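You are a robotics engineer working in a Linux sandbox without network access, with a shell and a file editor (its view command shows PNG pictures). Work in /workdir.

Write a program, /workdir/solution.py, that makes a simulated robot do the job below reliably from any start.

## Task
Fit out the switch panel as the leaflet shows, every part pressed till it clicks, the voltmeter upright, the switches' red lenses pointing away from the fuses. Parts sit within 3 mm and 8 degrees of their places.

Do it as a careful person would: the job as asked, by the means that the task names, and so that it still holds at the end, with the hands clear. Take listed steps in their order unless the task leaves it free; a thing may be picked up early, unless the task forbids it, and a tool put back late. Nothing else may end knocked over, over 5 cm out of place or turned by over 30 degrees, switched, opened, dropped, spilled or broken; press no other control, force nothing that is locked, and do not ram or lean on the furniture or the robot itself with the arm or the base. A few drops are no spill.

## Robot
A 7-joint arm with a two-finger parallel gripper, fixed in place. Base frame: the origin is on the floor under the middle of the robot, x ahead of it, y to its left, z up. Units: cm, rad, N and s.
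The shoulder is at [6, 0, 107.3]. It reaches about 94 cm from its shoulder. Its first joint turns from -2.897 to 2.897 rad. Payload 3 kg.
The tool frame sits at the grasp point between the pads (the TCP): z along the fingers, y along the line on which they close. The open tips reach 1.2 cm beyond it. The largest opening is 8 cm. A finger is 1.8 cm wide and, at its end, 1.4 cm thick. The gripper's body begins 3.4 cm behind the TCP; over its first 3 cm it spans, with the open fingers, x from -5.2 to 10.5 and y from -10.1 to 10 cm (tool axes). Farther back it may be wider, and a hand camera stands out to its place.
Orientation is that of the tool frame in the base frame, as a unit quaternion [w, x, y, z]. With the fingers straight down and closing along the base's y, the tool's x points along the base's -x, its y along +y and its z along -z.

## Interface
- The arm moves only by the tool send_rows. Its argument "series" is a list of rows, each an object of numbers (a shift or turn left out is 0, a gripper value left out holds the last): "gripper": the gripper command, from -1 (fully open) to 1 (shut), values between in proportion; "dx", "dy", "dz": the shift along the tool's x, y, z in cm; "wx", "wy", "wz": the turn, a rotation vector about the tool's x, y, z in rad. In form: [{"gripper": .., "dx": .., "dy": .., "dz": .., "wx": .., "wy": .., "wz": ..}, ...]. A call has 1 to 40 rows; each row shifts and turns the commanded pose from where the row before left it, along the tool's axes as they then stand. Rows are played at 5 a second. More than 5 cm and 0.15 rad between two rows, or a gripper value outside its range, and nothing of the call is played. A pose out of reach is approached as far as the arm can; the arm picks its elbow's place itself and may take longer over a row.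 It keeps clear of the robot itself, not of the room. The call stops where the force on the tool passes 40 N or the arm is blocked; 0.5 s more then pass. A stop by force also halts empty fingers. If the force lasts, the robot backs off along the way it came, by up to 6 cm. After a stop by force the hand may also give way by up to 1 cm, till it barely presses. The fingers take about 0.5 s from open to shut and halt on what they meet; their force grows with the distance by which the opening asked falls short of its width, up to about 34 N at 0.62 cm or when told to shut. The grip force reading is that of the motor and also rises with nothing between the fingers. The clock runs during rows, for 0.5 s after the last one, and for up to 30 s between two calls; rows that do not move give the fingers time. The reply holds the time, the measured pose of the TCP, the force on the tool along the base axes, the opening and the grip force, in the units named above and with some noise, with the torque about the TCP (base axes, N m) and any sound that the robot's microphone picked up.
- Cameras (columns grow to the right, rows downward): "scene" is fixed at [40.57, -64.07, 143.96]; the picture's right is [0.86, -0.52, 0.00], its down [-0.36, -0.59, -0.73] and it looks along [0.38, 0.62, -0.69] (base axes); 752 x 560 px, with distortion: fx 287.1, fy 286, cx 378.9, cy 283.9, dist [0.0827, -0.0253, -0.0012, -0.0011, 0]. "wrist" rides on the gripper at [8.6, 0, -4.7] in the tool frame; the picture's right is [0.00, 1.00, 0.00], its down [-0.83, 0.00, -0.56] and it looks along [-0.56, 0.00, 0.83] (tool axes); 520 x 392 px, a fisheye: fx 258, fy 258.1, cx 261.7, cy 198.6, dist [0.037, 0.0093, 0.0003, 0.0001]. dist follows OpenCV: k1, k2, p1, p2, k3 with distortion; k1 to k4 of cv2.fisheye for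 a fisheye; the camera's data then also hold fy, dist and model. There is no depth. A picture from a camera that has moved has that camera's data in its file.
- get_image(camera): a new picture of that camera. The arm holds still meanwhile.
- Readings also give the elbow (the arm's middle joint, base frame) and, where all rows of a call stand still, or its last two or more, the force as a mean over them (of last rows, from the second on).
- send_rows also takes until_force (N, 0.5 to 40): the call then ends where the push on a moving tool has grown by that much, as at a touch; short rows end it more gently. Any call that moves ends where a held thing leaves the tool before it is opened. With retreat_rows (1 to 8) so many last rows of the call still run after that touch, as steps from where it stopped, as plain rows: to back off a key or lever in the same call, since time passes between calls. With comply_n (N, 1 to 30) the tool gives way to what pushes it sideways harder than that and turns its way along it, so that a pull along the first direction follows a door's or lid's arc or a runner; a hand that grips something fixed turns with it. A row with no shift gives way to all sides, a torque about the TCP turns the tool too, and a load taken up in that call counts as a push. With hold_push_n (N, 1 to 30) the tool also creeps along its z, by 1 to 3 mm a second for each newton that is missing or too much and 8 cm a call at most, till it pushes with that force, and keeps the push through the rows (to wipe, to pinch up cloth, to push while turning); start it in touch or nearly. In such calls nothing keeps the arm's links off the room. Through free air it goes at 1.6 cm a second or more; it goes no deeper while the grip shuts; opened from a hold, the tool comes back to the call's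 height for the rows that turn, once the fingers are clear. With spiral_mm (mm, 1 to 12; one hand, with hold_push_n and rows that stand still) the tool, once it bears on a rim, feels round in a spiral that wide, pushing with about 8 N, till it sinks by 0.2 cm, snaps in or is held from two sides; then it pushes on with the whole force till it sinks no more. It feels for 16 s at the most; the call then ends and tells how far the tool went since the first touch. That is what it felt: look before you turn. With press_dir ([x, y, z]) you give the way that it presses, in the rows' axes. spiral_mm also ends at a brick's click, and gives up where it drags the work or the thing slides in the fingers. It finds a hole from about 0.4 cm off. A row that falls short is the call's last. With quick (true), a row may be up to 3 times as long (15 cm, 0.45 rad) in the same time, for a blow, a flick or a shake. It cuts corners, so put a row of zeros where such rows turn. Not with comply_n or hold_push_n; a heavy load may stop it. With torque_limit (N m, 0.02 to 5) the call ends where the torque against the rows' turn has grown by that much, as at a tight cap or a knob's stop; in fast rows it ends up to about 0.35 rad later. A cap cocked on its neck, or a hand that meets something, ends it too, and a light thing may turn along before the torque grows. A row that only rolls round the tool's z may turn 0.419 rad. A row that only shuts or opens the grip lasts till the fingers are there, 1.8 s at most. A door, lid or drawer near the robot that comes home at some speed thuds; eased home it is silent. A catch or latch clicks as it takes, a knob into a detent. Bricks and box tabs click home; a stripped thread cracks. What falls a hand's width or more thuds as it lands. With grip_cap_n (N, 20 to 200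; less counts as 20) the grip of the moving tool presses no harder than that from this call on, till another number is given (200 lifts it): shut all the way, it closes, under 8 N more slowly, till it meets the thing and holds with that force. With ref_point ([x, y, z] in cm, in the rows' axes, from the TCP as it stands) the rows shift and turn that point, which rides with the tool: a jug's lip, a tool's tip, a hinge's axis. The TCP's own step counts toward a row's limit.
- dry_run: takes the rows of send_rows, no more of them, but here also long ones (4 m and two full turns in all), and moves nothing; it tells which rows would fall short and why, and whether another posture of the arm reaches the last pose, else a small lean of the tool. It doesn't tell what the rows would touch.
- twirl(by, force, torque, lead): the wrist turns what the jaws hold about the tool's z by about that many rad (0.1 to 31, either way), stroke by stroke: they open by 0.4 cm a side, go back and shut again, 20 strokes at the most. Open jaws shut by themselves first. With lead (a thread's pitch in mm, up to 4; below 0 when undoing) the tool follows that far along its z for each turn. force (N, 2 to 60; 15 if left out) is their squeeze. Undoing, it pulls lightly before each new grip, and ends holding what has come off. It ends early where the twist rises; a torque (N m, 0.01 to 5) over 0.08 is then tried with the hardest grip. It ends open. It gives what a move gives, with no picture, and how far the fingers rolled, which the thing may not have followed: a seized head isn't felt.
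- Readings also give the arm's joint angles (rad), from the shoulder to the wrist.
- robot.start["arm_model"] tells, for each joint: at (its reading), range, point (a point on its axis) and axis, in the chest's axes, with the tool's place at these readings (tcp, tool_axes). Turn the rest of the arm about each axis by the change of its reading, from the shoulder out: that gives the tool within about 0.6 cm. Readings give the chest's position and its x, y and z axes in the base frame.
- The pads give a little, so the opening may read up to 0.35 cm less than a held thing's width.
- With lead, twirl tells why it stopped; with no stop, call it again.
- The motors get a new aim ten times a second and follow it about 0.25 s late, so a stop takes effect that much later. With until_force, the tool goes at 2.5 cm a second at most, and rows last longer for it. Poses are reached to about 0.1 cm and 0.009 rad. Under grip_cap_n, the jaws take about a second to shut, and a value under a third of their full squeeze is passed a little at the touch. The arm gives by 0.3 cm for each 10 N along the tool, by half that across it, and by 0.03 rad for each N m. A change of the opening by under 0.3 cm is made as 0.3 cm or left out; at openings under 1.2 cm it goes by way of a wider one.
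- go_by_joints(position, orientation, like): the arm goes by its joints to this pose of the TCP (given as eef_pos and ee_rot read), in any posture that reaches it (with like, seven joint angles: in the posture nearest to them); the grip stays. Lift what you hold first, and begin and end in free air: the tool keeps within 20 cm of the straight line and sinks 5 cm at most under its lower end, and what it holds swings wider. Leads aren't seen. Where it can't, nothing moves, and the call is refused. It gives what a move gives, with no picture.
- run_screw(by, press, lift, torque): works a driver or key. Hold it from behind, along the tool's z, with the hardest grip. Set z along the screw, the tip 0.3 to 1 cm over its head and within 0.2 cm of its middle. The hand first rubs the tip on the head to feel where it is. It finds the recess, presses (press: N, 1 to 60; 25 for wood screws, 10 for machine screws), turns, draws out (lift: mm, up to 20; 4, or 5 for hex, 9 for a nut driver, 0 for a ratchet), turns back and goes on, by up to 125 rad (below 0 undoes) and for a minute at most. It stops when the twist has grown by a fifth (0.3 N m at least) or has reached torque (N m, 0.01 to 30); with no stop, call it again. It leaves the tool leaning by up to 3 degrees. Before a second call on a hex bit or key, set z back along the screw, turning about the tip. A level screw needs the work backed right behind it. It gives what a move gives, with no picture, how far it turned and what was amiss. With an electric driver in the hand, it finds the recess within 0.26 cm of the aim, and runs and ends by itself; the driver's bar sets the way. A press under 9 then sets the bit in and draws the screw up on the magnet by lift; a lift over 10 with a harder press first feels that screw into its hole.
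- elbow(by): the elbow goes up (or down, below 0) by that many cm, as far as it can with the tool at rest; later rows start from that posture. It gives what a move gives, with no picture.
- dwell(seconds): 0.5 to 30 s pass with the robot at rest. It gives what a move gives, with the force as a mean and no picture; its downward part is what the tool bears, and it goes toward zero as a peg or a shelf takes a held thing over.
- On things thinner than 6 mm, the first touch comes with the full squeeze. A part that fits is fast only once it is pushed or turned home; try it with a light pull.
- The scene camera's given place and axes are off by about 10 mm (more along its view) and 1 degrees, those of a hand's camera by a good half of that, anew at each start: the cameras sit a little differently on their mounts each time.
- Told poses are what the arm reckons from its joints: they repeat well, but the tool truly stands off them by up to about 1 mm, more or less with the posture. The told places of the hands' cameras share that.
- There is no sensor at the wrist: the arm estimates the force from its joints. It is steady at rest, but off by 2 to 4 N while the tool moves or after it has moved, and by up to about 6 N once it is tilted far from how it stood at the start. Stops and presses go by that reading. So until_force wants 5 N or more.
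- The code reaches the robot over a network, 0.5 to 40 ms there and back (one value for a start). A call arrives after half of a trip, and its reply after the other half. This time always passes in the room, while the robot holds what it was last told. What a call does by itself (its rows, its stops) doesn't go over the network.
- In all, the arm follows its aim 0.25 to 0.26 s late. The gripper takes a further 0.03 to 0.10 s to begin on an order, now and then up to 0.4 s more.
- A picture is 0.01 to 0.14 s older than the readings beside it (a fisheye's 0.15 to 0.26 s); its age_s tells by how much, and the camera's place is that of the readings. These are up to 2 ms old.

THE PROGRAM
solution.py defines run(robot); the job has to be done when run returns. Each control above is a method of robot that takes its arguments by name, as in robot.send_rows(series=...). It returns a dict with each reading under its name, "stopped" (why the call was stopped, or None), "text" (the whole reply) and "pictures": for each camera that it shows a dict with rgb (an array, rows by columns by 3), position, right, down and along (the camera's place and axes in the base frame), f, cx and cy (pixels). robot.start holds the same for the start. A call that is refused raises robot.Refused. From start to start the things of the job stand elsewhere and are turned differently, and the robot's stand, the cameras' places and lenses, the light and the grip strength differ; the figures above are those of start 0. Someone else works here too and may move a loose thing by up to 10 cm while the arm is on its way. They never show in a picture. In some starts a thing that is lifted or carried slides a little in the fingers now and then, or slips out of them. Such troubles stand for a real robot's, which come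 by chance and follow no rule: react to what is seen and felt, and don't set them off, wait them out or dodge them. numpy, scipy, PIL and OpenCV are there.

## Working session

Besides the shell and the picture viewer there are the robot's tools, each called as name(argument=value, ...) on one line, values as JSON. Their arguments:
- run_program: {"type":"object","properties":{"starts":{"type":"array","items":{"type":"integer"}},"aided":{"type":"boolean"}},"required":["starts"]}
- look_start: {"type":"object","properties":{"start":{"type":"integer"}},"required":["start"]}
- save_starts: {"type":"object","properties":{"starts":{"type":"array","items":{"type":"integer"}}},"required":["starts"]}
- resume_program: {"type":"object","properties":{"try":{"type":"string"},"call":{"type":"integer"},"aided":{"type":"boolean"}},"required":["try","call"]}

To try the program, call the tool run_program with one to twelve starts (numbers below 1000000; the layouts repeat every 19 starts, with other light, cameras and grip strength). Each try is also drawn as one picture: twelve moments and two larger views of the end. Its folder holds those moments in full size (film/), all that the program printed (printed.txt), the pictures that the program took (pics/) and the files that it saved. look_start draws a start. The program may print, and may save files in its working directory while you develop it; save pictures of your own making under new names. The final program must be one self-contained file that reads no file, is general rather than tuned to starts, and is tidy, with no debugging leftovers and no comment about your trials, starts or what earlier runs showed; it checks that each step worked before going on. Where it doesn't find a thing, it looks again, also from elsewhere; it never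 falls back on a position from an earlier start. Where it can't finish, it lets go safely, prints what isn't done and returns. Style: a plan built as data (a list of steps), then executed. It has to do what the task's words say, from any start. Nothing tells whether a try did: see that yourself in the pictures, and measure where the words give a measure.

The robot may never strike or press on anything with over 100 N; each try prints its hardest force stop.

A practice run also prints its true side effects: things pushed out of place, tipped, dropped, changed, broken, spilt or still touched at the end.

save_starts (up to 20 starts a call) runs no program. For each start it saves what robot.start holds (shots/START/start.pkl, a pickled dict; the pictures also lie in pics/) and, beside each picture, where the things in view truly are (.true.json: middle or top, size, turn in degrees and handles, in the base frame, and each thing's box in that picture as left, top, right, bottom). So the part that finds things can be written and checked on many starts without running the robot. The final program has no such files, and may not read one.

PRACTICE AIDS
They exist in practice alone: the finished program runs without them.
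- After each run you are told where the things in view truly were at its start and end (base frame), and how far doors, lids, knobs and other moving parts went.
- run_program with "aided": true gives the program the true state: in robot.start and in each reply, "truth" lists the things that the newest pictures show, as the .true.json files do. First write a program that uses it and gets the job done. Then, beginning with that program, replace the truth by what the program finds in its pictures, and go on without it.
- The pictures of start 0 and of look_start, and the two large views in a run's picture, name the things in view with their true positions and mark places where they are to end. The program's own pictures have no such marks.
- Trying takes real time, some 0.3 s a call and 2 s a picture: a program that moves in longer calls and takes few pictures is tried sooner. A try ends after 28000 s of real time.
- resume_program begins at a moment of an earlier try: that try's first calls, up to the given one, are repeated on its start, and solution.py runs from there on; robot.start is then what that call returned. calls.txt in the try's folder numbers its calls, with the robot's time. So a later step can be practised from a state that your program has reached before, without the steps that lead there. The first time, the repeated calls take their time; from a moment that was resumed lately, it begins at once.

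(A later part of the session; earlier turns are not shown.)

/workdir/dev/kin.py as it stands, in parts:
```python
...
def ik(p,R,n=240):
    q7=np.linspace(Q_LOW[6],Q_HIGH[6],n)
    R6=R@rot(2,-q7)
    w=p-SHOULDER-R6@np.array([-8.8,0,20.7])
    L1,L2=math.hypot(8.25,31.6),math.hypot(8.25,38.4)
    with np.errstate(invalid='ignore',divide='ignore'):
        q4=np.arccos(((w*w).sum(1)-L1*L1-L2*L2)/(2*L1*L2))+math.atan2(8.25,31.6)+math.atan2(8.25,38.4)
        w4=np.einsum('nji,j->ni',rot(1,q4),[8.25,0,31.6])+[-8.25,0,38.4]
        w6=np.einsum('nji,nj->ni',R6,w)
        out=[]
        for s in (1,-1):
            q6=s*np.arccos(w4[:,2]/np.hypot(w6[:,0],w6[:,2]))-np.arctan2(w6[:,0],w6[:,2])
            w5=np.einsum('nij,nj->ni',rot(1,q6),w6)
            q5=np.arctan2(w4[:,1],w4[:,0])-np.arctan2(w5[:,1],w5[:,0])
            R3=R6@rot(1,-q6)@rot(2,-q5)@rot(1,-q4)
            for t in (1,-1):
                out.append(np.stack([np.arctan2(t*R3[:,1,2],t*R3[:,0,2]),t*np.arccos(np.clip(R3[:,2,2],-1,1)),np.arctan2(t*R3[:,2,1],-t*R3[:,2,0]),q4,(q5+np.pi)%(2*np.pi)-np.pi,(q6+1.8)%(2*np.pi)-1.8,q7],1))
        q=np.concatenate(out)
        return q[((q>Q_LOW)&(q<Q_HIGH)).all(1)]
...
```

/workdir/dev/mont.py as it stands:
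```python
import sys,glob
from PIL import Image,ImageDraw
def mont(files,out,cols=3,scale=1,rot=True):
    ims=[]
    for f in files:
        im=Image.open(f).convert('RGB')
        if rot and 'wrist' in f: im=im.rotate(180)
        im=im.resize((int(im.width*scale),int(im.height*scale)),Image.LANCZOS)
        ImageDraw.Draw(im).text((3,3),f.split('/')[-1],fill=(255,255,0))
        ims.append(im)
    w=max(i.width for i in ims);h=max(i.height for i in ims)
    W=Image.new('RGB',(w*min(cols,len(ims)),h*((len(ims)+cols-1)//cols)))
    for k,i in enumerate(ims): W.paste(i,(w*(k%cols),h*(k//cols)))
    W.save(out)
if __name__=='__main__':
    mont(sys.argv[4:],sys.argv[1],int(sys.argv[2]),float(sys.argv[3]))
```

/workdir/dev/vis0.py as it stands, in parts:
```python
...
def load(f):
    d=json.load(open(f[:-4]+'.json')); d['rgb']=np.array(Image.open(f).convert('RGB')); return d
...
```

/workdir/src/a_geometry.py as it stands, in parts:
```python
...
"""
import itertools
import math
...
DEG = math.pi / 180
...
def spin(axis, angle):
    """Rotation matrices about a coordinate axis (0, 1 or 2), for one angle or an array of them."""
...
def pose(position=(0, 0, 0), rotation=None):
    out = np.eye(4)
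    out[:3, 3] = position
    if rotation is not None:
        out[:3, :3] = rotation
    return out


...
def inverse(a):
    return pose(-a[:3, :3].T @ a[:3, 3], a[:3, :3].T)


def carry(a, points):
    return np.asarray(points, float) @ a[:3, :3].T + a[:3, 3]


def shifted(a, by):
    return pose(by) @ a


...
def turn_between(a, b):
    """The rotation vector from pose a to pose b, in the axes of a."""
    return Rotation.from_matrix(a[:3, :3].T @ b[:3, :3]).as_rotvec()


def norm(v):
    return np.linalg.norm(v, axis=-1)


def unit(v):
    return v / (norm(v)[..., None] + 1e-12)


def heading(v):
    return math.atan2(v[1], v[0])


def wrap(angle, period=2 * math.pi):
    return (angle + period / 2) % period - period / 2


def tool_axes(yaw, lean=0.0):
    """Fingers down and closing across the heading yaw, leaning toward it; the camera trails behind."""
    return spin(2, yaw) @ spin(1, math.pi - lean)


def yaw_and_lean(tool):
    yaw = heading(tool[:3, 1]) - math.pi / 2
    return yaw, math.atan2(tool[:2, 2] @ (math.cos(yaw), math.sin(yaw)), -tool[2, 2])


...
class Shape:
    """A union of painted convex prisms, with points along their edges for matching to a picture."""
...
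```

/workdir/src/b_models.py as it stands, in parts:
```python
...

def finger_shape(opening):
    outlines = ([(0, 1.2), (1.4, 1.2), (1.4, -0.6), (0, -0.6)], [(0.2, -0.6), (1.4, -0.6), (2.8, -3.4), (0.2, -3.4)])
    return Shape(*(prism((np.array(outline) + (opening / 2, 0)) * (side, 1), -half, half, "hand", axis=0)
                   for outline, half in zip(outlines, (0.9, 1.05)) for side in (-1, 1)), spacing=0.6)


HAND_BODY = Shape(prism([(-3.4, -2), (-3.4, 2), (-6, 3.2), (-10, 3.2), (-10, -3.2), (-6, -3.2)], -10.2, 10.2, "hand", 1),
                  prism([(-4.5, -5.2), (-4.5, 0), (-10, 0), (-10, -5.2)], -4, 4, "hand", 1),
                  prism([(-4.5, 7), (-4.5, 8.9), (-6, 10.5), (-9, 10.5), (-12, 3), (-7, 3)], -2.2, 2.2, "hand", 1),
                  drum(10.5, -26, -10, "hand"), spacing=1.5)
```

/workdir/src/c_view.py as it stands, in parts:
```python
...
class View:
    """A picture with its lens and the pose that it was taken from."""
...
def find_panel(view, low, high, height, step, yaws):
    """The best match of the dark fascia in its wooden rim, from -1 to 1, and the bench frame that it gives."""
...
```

View /tmp/m.png

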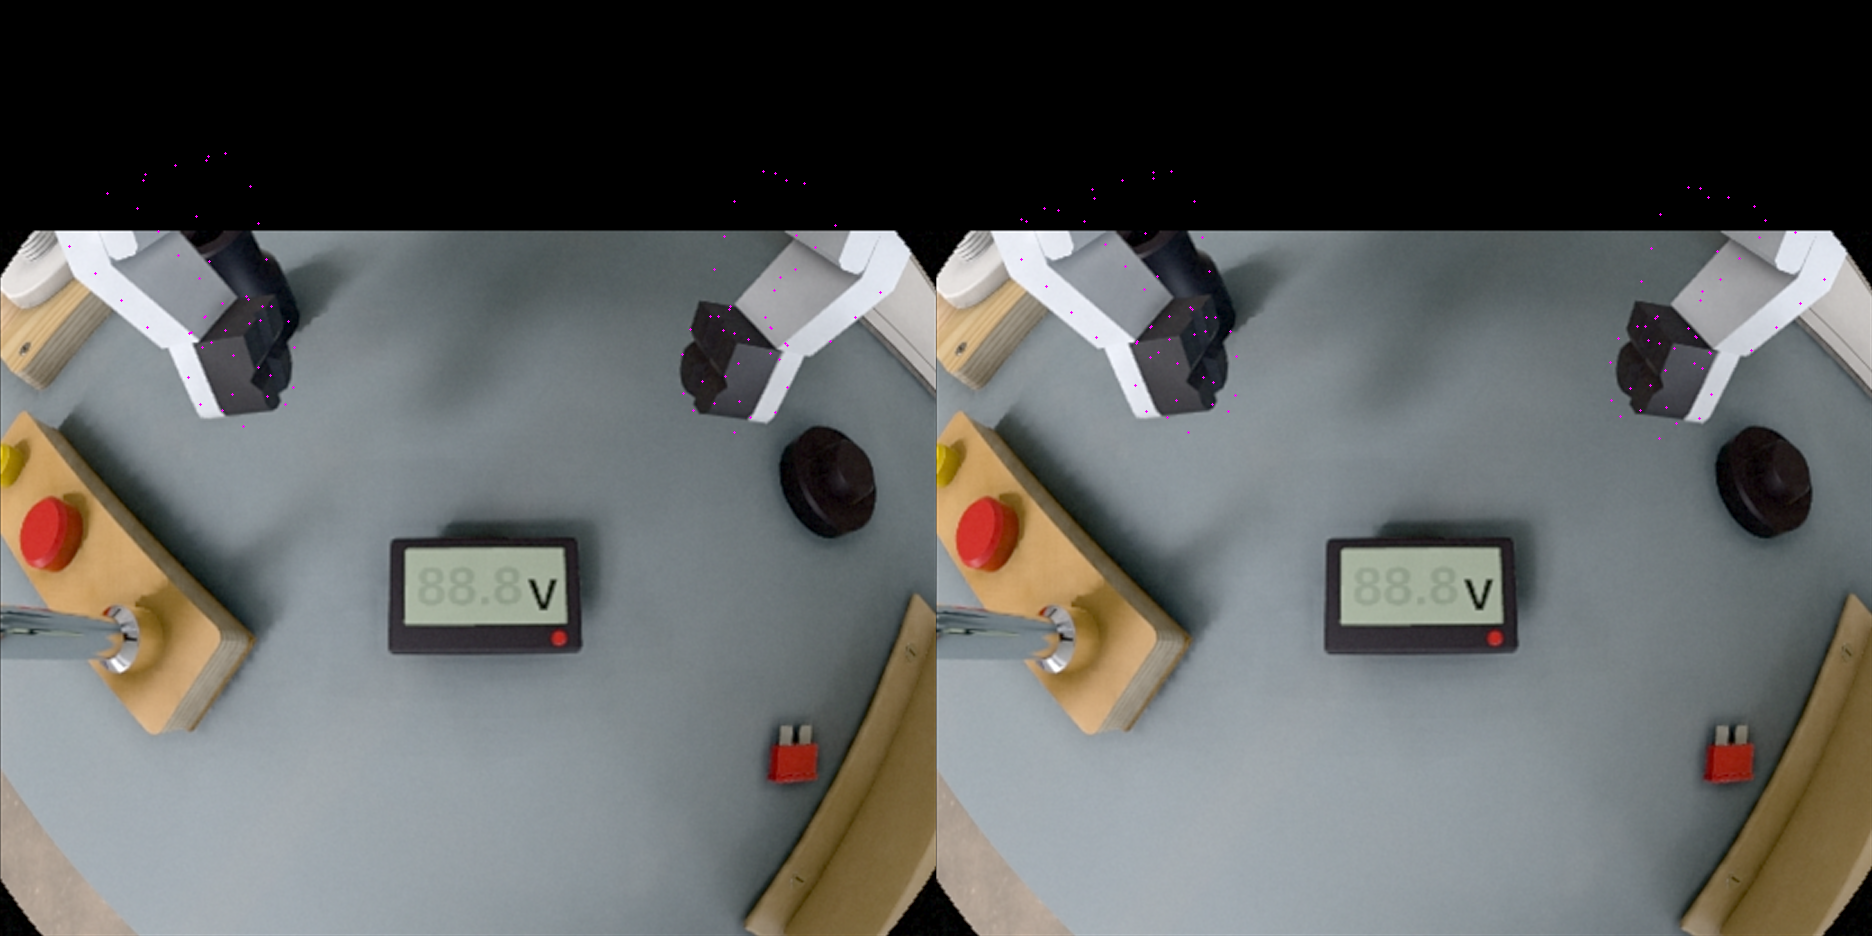

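```bash
cd /workdir; sed -i 's/(2.8, -3.4), (0.2, -3.4)/(3.0, -3.4), (0.2, -3.4)/' src/b_models.py
python3 - <<'EOF'
import pickle
st=pickle.load(open('/workdir/shots/0/start.pkl','rb'))
print([k for k in st]); print(st['ee_rot'],st['text'][:900])
EOF
grep -v '^ *$' runs/013_start2/calls.txt | tail -25 | cut -c1-250; tail -30 runs/013_start2/printed.txt | cut -c1-220
```

```text
['stopped', 'text', 'time', 'eef_pos', 'ee_rot', 'contact_force', 'moment', 'width', 'gripper_force', 'joint angles', 'elbow', 'chest position', 'chest axes', 'pictures', 'arm_model']
[0.0, 0.0, 1.0, 0.0] time: 0.0
eef_pos: [39.15, -0.3, 105.53]
ee_rot: [0.0, 0.0, 1.0, 0.0]
contact_force: [0.0, 0.0, 0.0]
moment: [0.0, 0.0, 0.0]
width: 7.99
gripper_force: 0.0
joint angles: [0.072, -0.679, -0.077, 2.74, -0.056, 1.082, 0.038]
elbow: [-7.38, -1.59, 137.11]
chest position: [0.01, -0.0, 107.28]
chest axes: [[1.0, 0.0, 0.0], [0.0, 1.0, 0.0], [0.0, 0.0, 1.0]]
477 524.9 s send_rows
478 525.6 s send_rows
479 526.3 s send_rows
480 527.1 s send_rows
481 527.8 s send_rows
482 527.9 s get_image
483 533.4 s send_rows
484 533.4 s get_image
485 534.7 s send_rows
486 536.1 s send_rows
487 537.4 s send_rows
488 538.8 s send_rows
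489 540.1 s send_rows
490 541.4 s send_rows
491 542.8 s send_rows
492 542.8 s get_image
493 543.8 s send_rows
494 544.9 s send_rows
495 546.6 s send_rows
496 546.7 s get_image
497 547.4 s send_rows
498 550.4 s send_rows
499 551.1 s send_rows
500 551.9 s send_rows
501 551.9 s get_image
   truth cap [80.2, 16.9, 75.0] -153.0 0 [74.0, 76.1]
grip [80.25, 16.88, 76.56] F [-0.2, -0.7, 0.4] w 2.04 27.2   
   truth cap [80.2, 16.8, 75.1] -153.0 0 [74.0, 76.1]
   truth cap [69.4, 3.4, 80.8] -163.0 0 [79.8, 81.9]
touch [69.5, 3.46, 81.26] F [2.3, 0.0, 1.9] w 2.04 27.0 stopped in row 13: the force on the tool changed by as much   
   truth cap [69.4, 3.4, 79.8] -163.0 0 [78.7, 80.8]
  push [69.5, 3.47, 81.03] F [2.0, -1.0, 0.7] w 2.04 27.0   
  push [69.53, 3.48, 81.01] F [0.9, -0.8, 4.6] w 2.04 27.1   
  push [69.55, 3.44, 81.0] F [1.1, -0.6, 7.9] w 2.04 27.2   
  push [69.55, 3.43, 80.91] F [0.1, -1.9, 10.1] w 2.04 26.6  {'heard': 'snap'} 
   truth cap [69.5, 3.4, 79.4] -163.0 0 [78.4, 80.5]
   truth cap [69.5, 3.4, 79.4] -163.0 0 [78.4, 80.5]
   truth cover [57.5, -16.0, 75.2] 3.0 0 [74.0, 76.5]
   truth cover [57.5, -16.0, 75.2] 3.0 0 [74.0, 76.5]
grip [57.43, -16.02, 76.27] F [1.8, -0.8, 3.0] w 2.72 27.8   
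   truth cover [57.5, -16.1, 75.3] 3.0 0 [74.0, 76.6]
   truth cover [68.6, -6.2, 82.3] 89.0 0 [81.0, 83.5]
touch [68.6, -6.19, 81.18] F [-1.0, -1.0, 1.5] w 2.72 26.8 stopped in row 25: the force on the tool changed by as much   
   truth cover [68.6, -6.2, 80.2] 89.0 0 [78.9, 81.4]
  push [68.59, -6.2, 80.95] F [1.0, -0.8, 2.2] w 2.72 26.6   
  push [68.62, -6.21, 80.72] F [-0.5, 0.8, 0.7] w 2.72 27.0   
  push [68.62, -6.2, 80.67] F [-1.2, -0.3, 4.6] w 2.72 26.6   
  push [68.64, -6.2, 80.67] F [-2.9, -0.3, 8.7] w 2.72 26.9   
  push [68.64, -6.21, 80.66] F [-3.4, 0.6, 14.0] w 2.72 27.4   
  push [68.65, -6.21, 80.65] F [-5.3, 0.6, 18.0] w 2.72 26.9   
  push [68.62, -6.22, 80.55] F [-7.1, 0.5, 21.2] w 2.72 26.8  {'heard': 'snap'} 
   truth cover [68.6, -6.2, 79.6] 90.0 0 [78.3, 80.8]
   truth cover [68.6, -6.2, 79.6] 90.0 0 [78.3, 80.8]
   truth cover [68.6, -6.2, 79.6] 90.0 0 [78.3, 80.8]
```

```bash
cd /workdir; cat > src/e_arm.py <<'EOF'


# ---------------------------------------------------------------- the arm

SHOULDER = np.array([6.0, 0.0, 107.3])
UPPER_ARM, FOREARM, WRIST = np.array([(8.25, 0, 31.6), (-8.25, 0, 38.4), (-8.8, 0, 20.7)])
JOINT_LOW = np.array([-2.86, -1.72, -2.86, 0.55, -2.86, -0.57, -3.64])
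JOINT_HIGH = np.array([2.86, 1.72, 2.86, 3.03, 2.86, 3.12, 2.07])
LINK_RADIUS = 7.0


class Setback(Exception):
    """Something didn't go as planned; a fresh look and another try may mend it."""


@dataclass
class Posture:
    joints: np.ndarray
    spare: float
    links: np.ndarray


def posture_for(tool):
    """The elbow-up posture that reaches a tool pose of the base frame with most to spare, or None."""
    roll = np.linspace(JOINT_LOW[6], JOINT_HIGH[6], 160)
    last = tool[:3, :3] @ spin(2, -roll)
    wrist = tool[:3, 3] - SHOULDER - last @ WRIST
    upper, fore = norm(UPPER_ARM), norm(FOREARM)
    with np.errstate(invalid="ignore"):
        bend = np.arccos((norm(wrist) ** 2 - upper ** 2 - fore ** 2) / (2 * upper * fore))
        bend += math.asin(UPPER_ARM[0] / upper) - math.asin(FOREARM[0] / fore)
        from_elbow = UPPER_ARM @ spin(1, bend) + FOREARM
        from_hand = np.einsum("nji,nj->ni", last, wrist)
        pitch = np.arccos(from_elbow[:, 2] / norm(from_hand[:, ::2])) * [[1], [-1]]
        pitch = wrap(pitch - np.arctan2(from_hand[:, 0], from_hand[:, 2]) - 1.3) + 1.3
        from_wrist = np.einsum("snij,nj->sni", spin(1, pitch), from_hand)
        twist = wrap(np.arctan2(from_elbow[:, 1], from_elbow[:, 0]) - np.arctan2(from_wrist[..., 1], from_wrist[..., 0]))
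        first = last @ spin(1, -pitch) @ spin(2, -twist) @ spin(1, -bend)
        way = np.where(first[..., 2, 0] < 0, 1, -1)
        joints = np.stack(np.broadcast_arrays(
            np.arctan2(way * first[..., 1, 2], way * first[..., 0, 2]), way * np.arccos(first[..., 2, 2]),
            np.arctan2(way * first[..., 2, 1], -way * first[..., 2, 0]), bend, twist, pitch, roll), -1)
        elbow = first @ UPPER_ARM
        out_of_line = unit(elbow - (elbow * unit(wrist)).sum(-1, keepdims=True) * unit(wrist))
        sway = np.arccos((out_of_line * unit(Z - unit(wrist)[:, 2:] * unit(wrist))).sum(-1).clip(-1, 1))
        spare = np.minimum(joints - JOINT_LOW, JOINT_HIGH - joints).min(-1)
        merit = np.where((spare > 0) & (sway < 0.7), np.minimum(spare, 0.5) - 0.4 * sway - 0.03 * abs(twist), -9)
    best = np.unravel_index(merit.argmax(), merit.shape)
    if merit[best] == -9:
        return None
    links = SHOULDER + np.linspace(elbow[best], wrist[best[1]], 5)
    return Posture(joints[best], spare[best] - 0.4 * sway[best], links)


class Room:
    """What the hand has to keep clear of."""

    def __init__(self, solids):
        self.shape = Shape(*solids, spacing=0.7)
        self.points = np.r_[self.shape.points, self.shape.corners]

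    def gap_to(self, shape, at):
        near = self.points[norm(self.points - carry(at, shape.middle)) < shape.radius + 2]
        gap = self.shape.gap(carry(at, np.r_[shape.points, shape.corners])).min()
        return min(gap, shape.gap(carry(inverse(at), near)).min()) if len(near) else gap

    def admits(self, tool, opening, margin):
        """Whether the fingers keep the margin from everything, and the hand's body a wider one."""
        fingers = finger_shape(round(opening, 1))
        return (carry(tool, fingers.corners)[:, 2].min() > 0.08 and carry(tool, HAND_BODY.corners)[:, 2].min() > 0.3
                and self.gap_to(fingers, tool) > margin and self.gap_to(HAND_BODY, tool) > margin + 0.3)


class Arm:
    """The robot, moved and read in the bench frame."""

    def __init__(self, robot):
        self.robot = robot
        self.frame = np.eye(4)
        self.read(robot.start)

    def read(self, reply):
        w, x, y, z = reply["ee_rot"]
        self.measured = pose(reply["eef_pos"], Rotation.from_quat((x, y, z, w)).as_matrix())
        self.opening, self.joints = reply["width"], reply["joint angles"]
        self.force = np.array(reply["contact_force"]) @ self.frame[:3, :3]
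        self.stopped = reply["stopped"]
        self.clicked = any(sound in str(reply.get("heard")) for sound in ("snap", "click"))

    @property
    def tool(self):
        return inverse(self.frame) @ self.measured

    def reaches(self, tool, room, spare=0.15):
        posture = posture_for(self.frame @ tool)
        if posture is None or posture.spare < spare:
            return False
        links = carry(inverse(self.frame), posture.links)
        return min(links[:, 2].min(), room.shape.gap(links).min()) > LINK_RADIUS

    def follow(self, poses, pace=4.0, rest=0, **limits):
        """Go through the poses in straight lines; False where the robot stopped on the way."""
        rows, here = [], self.tool
        for there in poses:
            shift, turn = there[:3, 3] - here[:3, 3], turn_between(here, there)
            count = max(1, math.ceil(max(norm(shift) / pace, norm(turn) / 0.13)))
            for done in range(count):
                axes = here[:3, :3] @ Rotation.from_rotvec(turn * done / count).as_matrix()
                rows.append(dict(zip(("dx", "dy", "dz", "wx", "wy", "wz"), (np.r_[shift @ axes, turn] / count).tolist())))
            here = there
        rows += [{"dz": 0.0}] * rest
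        for first in range(0, len(rows), 40):
            self.read(self.robot.send_rows(series=rows[first:first + 40], **limits))
            if self.stopped:
                return False
        return True

    def shift(self, by, **how):
        return self.follow([shifted(self.tool, by)], **how)

    def error(self, goal):
        """The distance to a pose, a turn counting as at 6 cm from the tool's centre."""
        return max(norm(goal[:3, 3] - self.tool[:3, 3]), 6 * norm(turn_between(self.tool, goal)))

    def settle(self, goal, within):
        for _ in range(4):
            if self.error(goal) < within or not self.follow([goal]):
                break
        if self.error(goal) > within + 0.3:
            raise Setback("the arm fell short of its goal")

    def crossing(self, goal, height):
        """Poses at one height from over the tool to over the goal, turning the way that the wrist allows."""
        here, posture = self.tool, posture_for(self.frame @ goal)
        (yaw, lean), (goal_yaw, goal_lean) = yaw_and_lean(here), yaw_and_lean(goal)
        bearings = [heading((self.frame @ end)[:3, 3] - SHOULDER) for end in (here, goal)]
        likely = wrap(bearings[1] - bearings[0]) - (posture.joints[6] - self.joints[6] if posture else 0)
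        turn = likely + wrap(goal_yaw - yaw - likely)
        start, change = np.r_[here[:2, 3], yaw, lean], np.r_[goal[:2, 3] - here[:2, 3], turn, goal_lean - lean]
        count = max(1, math.ceil(max(norm(change[:2]) / 3.9, norm(change[2:]) / 0.125)))
        return [pose((x, y, height), tool_axes(*angles)) for x, y, *angles in np.linspace(start, start + change, count + 1)]

    def travel(self, goal, room, load=None, within=0.3):
        """Up, across and down to a pose, no higher than the hand and its load (shape, pose in the hand) need."""
        lowest = max(self.tool[2, 3], goal[2, 3])
        for height in lowest + np.array([0, 1.5, 3, 4.5, 6, 8, 10, 13, 17]):
            path = self.crossing(goal, height)
            if all(room.admits(tool, self.opening, 1.2) and carry(tool, HAND_BODY.corners)[:, 2].min() > 2
                   and (load is None or room.gap_to(load[0], tool @ load[1]) > 0.7
                        and carry(tool @ load[1], load[0].corners)[:, 2].min() > 0.7) for tool in path):
                break
        else:
            raise Setback("no free way for the hand")
        if not self.follow(path):
            raise Setback(f"the arm was stopped on its way: {self.stopped}")
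        if self.error(path[-1]) > 1.5:
            self.change_posture(shifted(path[-1], 6 * Z))
        if height > goal[2, 3] and not self.follow([path[-1], goal]):
            raise Setback(f"the arm was stopped on its way down: {self.stopped}")
        self.settle(goal, within)

    def change_posture(self, goal):
        self.shift(6 * Z)
        target = self.frame @ goal
        posture = posture_for(target)
        x, y, z, w = Rotation.from_matrix(target[:3, :3]).as_quat().tolist()
        try:
            self.read(self.robot.go_by_joints(position=target[:3, 3].tolist(), orientation=[w, x, y, z],
                                              like=posture.joints.tolist() if posture else self.joints))
        except self.robot.Refused as refusal:
            raise Setback(f"the arm found no posture: {refusal}") from None

    def set_fingers(self, opening):
        self.read(self.robot.send_rows(series=[{"gripper": float(np.clip(1 - opening / 4, -1, 1))}] * 3))

    def picture(self, camera="wrist"):
        self.follow([], rest=2)
        return View(self.robot.get_image(camera=camera)["pictures"][camera])
EOF
sed -i 's/^def finger_shape/@functools.cache\ndef finger_shape/' src/b_models.py
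sed -i 's/^import itertools/import functools\nimport itertools/' src/a_geometry.py
cat > /tmp/t.py <<'EOF'
exec(open('/workdir/dev/lib.py').read())
ns={'np':np,'math':math}; exec(open('/workdir/dev/kin.py').read(),ns)
for r in (45,55,61,70,76,80,84):
  for yaw,lean in ((0,0),(90,0),(180,0),(0,37),(0,20),(90,-50),(-90,-50),(0,-50),(180,-50),(90,35),(-90,35)):
    T=pose((6+r,0,76 if lean!=37 else 80.6),tool_axes(yaw*DEG,lean*DEG)); t0=time.time();p=posture_for(T)
    if p: 
        f=ns['fk'](p.joints); assert abs(f[0]-T[:3,3]).max()<1e-6 and abs(f[1]-T[:3,:3]).max()<1e-6
    print('%.2f/%4.1f'%(p.spare,p.links[-1,2]-74) if p else '   ---   ',end=' ')
  print(r,time.time()-t0)
print(posture_for(pose((39.15,-.3,105.5),tool_axes(0))))
EOF
python3 /tmp/t.py
```

```text
0.51/22.7 0.51/22.7 0.50/22.7 0.07/24.9 0.48/23.1 0.74/21.6 0.74/21.6 0.94/22.0    ---    0.67/23.5 0.04/19.8 45 0.0008058547973632812
0.85/22.7 0.85/22.7 0.50/22.7 0.28/24.6 0.51/20.4 0.98/21.0 0.99/21.1 0.67/22.0    ---    0.97/22.9 0.02/20.0 55 0.0007631778717041016
1.03/22.7 1.02/22.7 0.50/22.7 0.41/25.6 0.52/18.4 0.87/20.6 0.87/20.7    ---    -0.22/19.8 0.95/22.5 0.02/20.0 61 0.0008244514465332031
0.81/22.7 0.81/22.7 0.50/22.7 0.48/23.4 0.72/18.4 0.64/19.8 0.63/19.8    ---    -0.05/18.8 0.72/21.8 0.02/20.0 70 0.0008156299591064453
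0.57/22.7 0.57/22.7 0.50/22.7 0.49/18.9 0.74/18.4 0.18/18.8 0.21/18.8    ---    0.18/18.1 0.40/21.2 0.03/20.0 76 0.0007648468017578125
   ---       ---       ---    0.56/17.8 0.61/18.4    ---       ---       ---    0.44/18.6    ---       ---    80 0.0006940364837646484
   ---       ---       ---    0.60/17.8 0.35/18.4    ---       ---       ---    0.35/ 8.6    ---       ---    84 0.0007219314575195312
Posture(joints=array([-0.016, -0.678,  0.006,  2.741,  0.005,  1.078, -0.013]), spare=np.float64(0.2869539828318573), links=array([[ -7.383,   0.263, 137.09 ],
       [  2.051,   0.15 , 134.368],
       [ 11.484,   0.038, 131.645],
       [ 20.917,  -0.074, 128.923],
       [ 30.351,  -0.187, 126.2  ]]))
```

```bash
cd /workdir; cat > dev/collect.py <<'EOF'


def run(robot):
    import pickle
    arm = Arm(robot)
    start = {c: View(p) for c, p in robot.start["pictures"].items()}
    mount = inverse(arm.measured) @ start["wrist"].told
    score, arm.frame = find_panel(start["scene"], (-30, -95), (100, 95), BENCH_HEIGHT, 0.7, np.arange(0, 360, 6) * DEG)
    room = Room(CRADLE.solids + LEAFLETS.solids + (box(140, 40, 0, 4, 'x'),))
    log, truth = [], {}
    def snap(tag):
        arm.follow([], rest=2)
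        o = robot.get_image(camera="wrist")
        truth.update({t["name"]: t for t in o.get("truth", [])})
        log.append(dict(tag=tag, measured=arm.measured, opening=arm.opening, truth=o.get("truth"), joints=arm.joints))
        pickle.dump(log, open("log.pkl", "wb"))
        return View(o["pictures"]["wrist"])
    def look(tag, target, distance, yaws, elevations):
        for e in elevations:
            for yaw in yaws:
                axes = tool_axes(yaw * DEG, (55.8 - e) * DEG)
                tool = pose(np.array(target) - axes @ (mount[:3, 3] + distance * mount[:3, 2]), axes)
                if room.admits(tool, 8, 1.5) and arm.reaches(tool, room):
                    try:
                        arm.travel(tool, room)
                    except Setback as s:
                        print(tag, s)
                    return snap(tag)
        print(tag, "no view")
    v = look("over", (0, 0, 4.3), 28, (90,), (75, 65, 55))
    v.pose = inverse(arm.frame) @ v.told
    s2, better = find_panel(v, (-22, -20), (22, 20), 0, 0.25, np.arange(-12, 13, 2) * DEG)
    arm.frame = arm.frame @ better
    log[-1]["frame"] = arm.frame
    for yaw, e, d in ((90, 45, 19), (0, 62, 20), (90, 90, 19), (180, 62, 20)):
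        look("cal", (0, 0, 4.3), d, (yaw, yaw + 15, yaw - 15), (e, e - 10, e - 20))
    for x, y in ((-21, 10), (-21, -11), (0, -11), (21, -11), (21, 10), (0, 11)):
        look("survey", (x, y, 0), 28, (90, 70, 110), (75, 65, 55, 45))
    look("leaflet", (0, 26, 13), 30, (90,), (35, 45))
    for name in ("voltmeter", "charger", "yellow rocker", "green rocker", "white rocker", "orange blade", "red blade", "blue blade", "dust cap", "fuse cover"):
        t = [t for n, t in truth.items() if name in n]
        if not t:
            print(name, "unseen")
            continue
        p = carry(inverse(arm.frame), t[0]["centre"])
        yaw = wrap((t[0]["yaw"] * DEG - heading(arm.frame[:2, 0])) + (math.pi / 2 if "cover" not in name and "rocker" not in name else 0), math.pi) / DEG
        yaw = yaw + 180 if yaw < 0 else yaw
        look(name, p, 16, (yaw, 90, 60, 120), (56, 66, 46, 36) if "rocker" not in name else (85, 70, 56, 46))
    print("scores %.2f %.2f" % (score, s2), arm.robot is robot and len(log))
EOF
cat src/[a-z]_*.py dev/collect.py > solution.py
```

```text
(no output)
```

run_program(starts=[0,4], aided=true)

```text
start 0: the program ran to its end; ended at 93 s after 75 calls; force stops 0; side effects: none; picture: runs/014_start0/film.png
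truly, at the start (base frame, cm): battery voltmeter middle [59.3, 11.9, 75.4], turned 42.0 degrees; round charger middle [82.1, -19.3, 75.7], turned 61.0 degrees; yellow rocker switch middle [55.4, -27.6, 75.2], turned 167.0 degrees; green rocker switch middle [73.7, -24.6, 75.2], turned -94.0 degrees; white rocker switch middle [73.6, -35.2, 75.2], turned -147.0 degrees; orange blade fuse middle [86.4, -27.3, 74.3], turned -141.0 degrees; red blade fuse middle [68.2, 16.6, 74.3], turned 170.0 degrees; blue blade fuse middle [68.2, -25.1, 74.3], turned 25.0 degrees; clear fuse cover middle [57.2, -14.4, 75.2], turned -46.0 degrees; black dust cap middle [84.1, -9.0, 75.0], turned 6.0 degrees; swivel spout middle [58.7, 27.5, 79.3], turned -90.0 degrees; switch panel fascia middle [72.0, -8.0, 78.2], turned -90.0 degrees
truly, at the end (base frame, cm): round charger middle [82.1, -19.3, 75.7], turned 61.0 degrees; yellow rocker switch middle [55.4, -27.6, 75.2], turned 167.0 degrees; green rocker switch middle [73.7, -24.6, 75.2], turned -94.0 degrees; white rocker switch middle [73.6, -35.2, 75.2], turned -147.0 degrees; orange blade fuse middle [86.4, -27.3, 74.3], turned -141.0 degrees; blue blade fuse middle [68.2, -25.1, 74.3], turned 25.0 degrees; clear fuse cover middle [57.2, -14.4, 75.2], turned -46.0 degrees; black dust cap middle [84.1, -9.0, 75.0], turned 6.0 degrees; switch panel fascia middle [72.0, -8.0, 78.2], turned -90.0 degrees; walnut wedge middle [70.7, -47.5, 75.1], turned 0.0 degrees; walnut wedge middle [79.7, -47.5, 75.1], turned 0.0 degrees; leaflet middle [101.5, -12.9, 87.3], turned -92.0 degrees; black divider middle [75.0, -53.5, 77.6], turned 0.0 degrees
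scores 0.56 0.70 22

start 4: the program ran to its end; ended at 85 s after 74 calls; force stops 0; side effects: none; picture: runs/014_start4/film.png
truly, at the start (base frame, cm): battery voltmeter middle [30.3, 72.7, 75.4], turned -41.0 degrees; round charger middle [8.1, 68.6, 75.7], turned 113.0 degrees; yellow rocker switch middle [43.7, 37.4, 75.2], turned -92.0 degrees; green rocker switch middle [26.1, 38.5, 75.2], turned 122.0 degrees; white rocker switch middle [39.3, 62.1, 75.3], turned 78.0 degrees; orange blade fuse middle [35.2, 31.1, 74.3], turned 43.0 degrees; red blade fuse middle [24.3, 43.7, 74.3], turned 152.0 degrees; blue blade fuse middle [19.1, 69.3, 74.3], turned -144.0 degrees; clear fuse cover middle [50.6, 60.4, 75.2], turned 42.0 degrees; black dust cap middle [14.7, 47.1, 75.0], turned -172.0 degrees; swivel spout middle [-2.7, 71.6, 79.3], turned -45.0 degrees; red inlet valve middle [-5.0, 77.1, 76.0], turned -45.0 degrees
truly, at the end (base frame, cm): battery voltmeter middle [30.3, 72.7, 75.4], turned -41.0 degrees; round charger middle [8.1, 68.6, 75.7], turned 113.0 degrees; yellow rocker switch middle [43.7, 37.4, 75.2], turned -92.0 degrees; white rocker switch middle [39.3, 62.1, 75.3], turned 78.0 degrees; blue blade fuse middle [19.1, 69.3, 74.3], turned -144.0 degrees; clear fuse cover middle [50.6, 60.4, 75.2], turned 42.0 degrees; black dust cap middle [14.7, 47.1, 75.0], turned -172.0 degrees; switch panel fascia middle [31.8, 55.9, 78.2], turned -45.0 degrees; leaflet middle [40.7, 85.2, 87.3], turned -44.0 degrees; walnut wedge middle [65.2, 33.4, 75.1], turned 45.0 degrees; walnut wedge middle [58.8, 27.0, 75.1], turned 45.0 degrees; black divider middle [66.1, 25.8, 77.6], turned 45.0 degrees; birch side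 panel middle [70.0, 21.9, 79.5], turned 45.0 degrees
scores 0.60 0.64 22
```

```bash
cd /workdir; python3 dev/mont.py /tmp/m.png 6 0.63 $(ls runs/014_start0/pics/*wrist.png); ls runs/014_start0
```

```text
calls.txt
film
film.png
log.pkl
pics
printed.txt
solution.py
```

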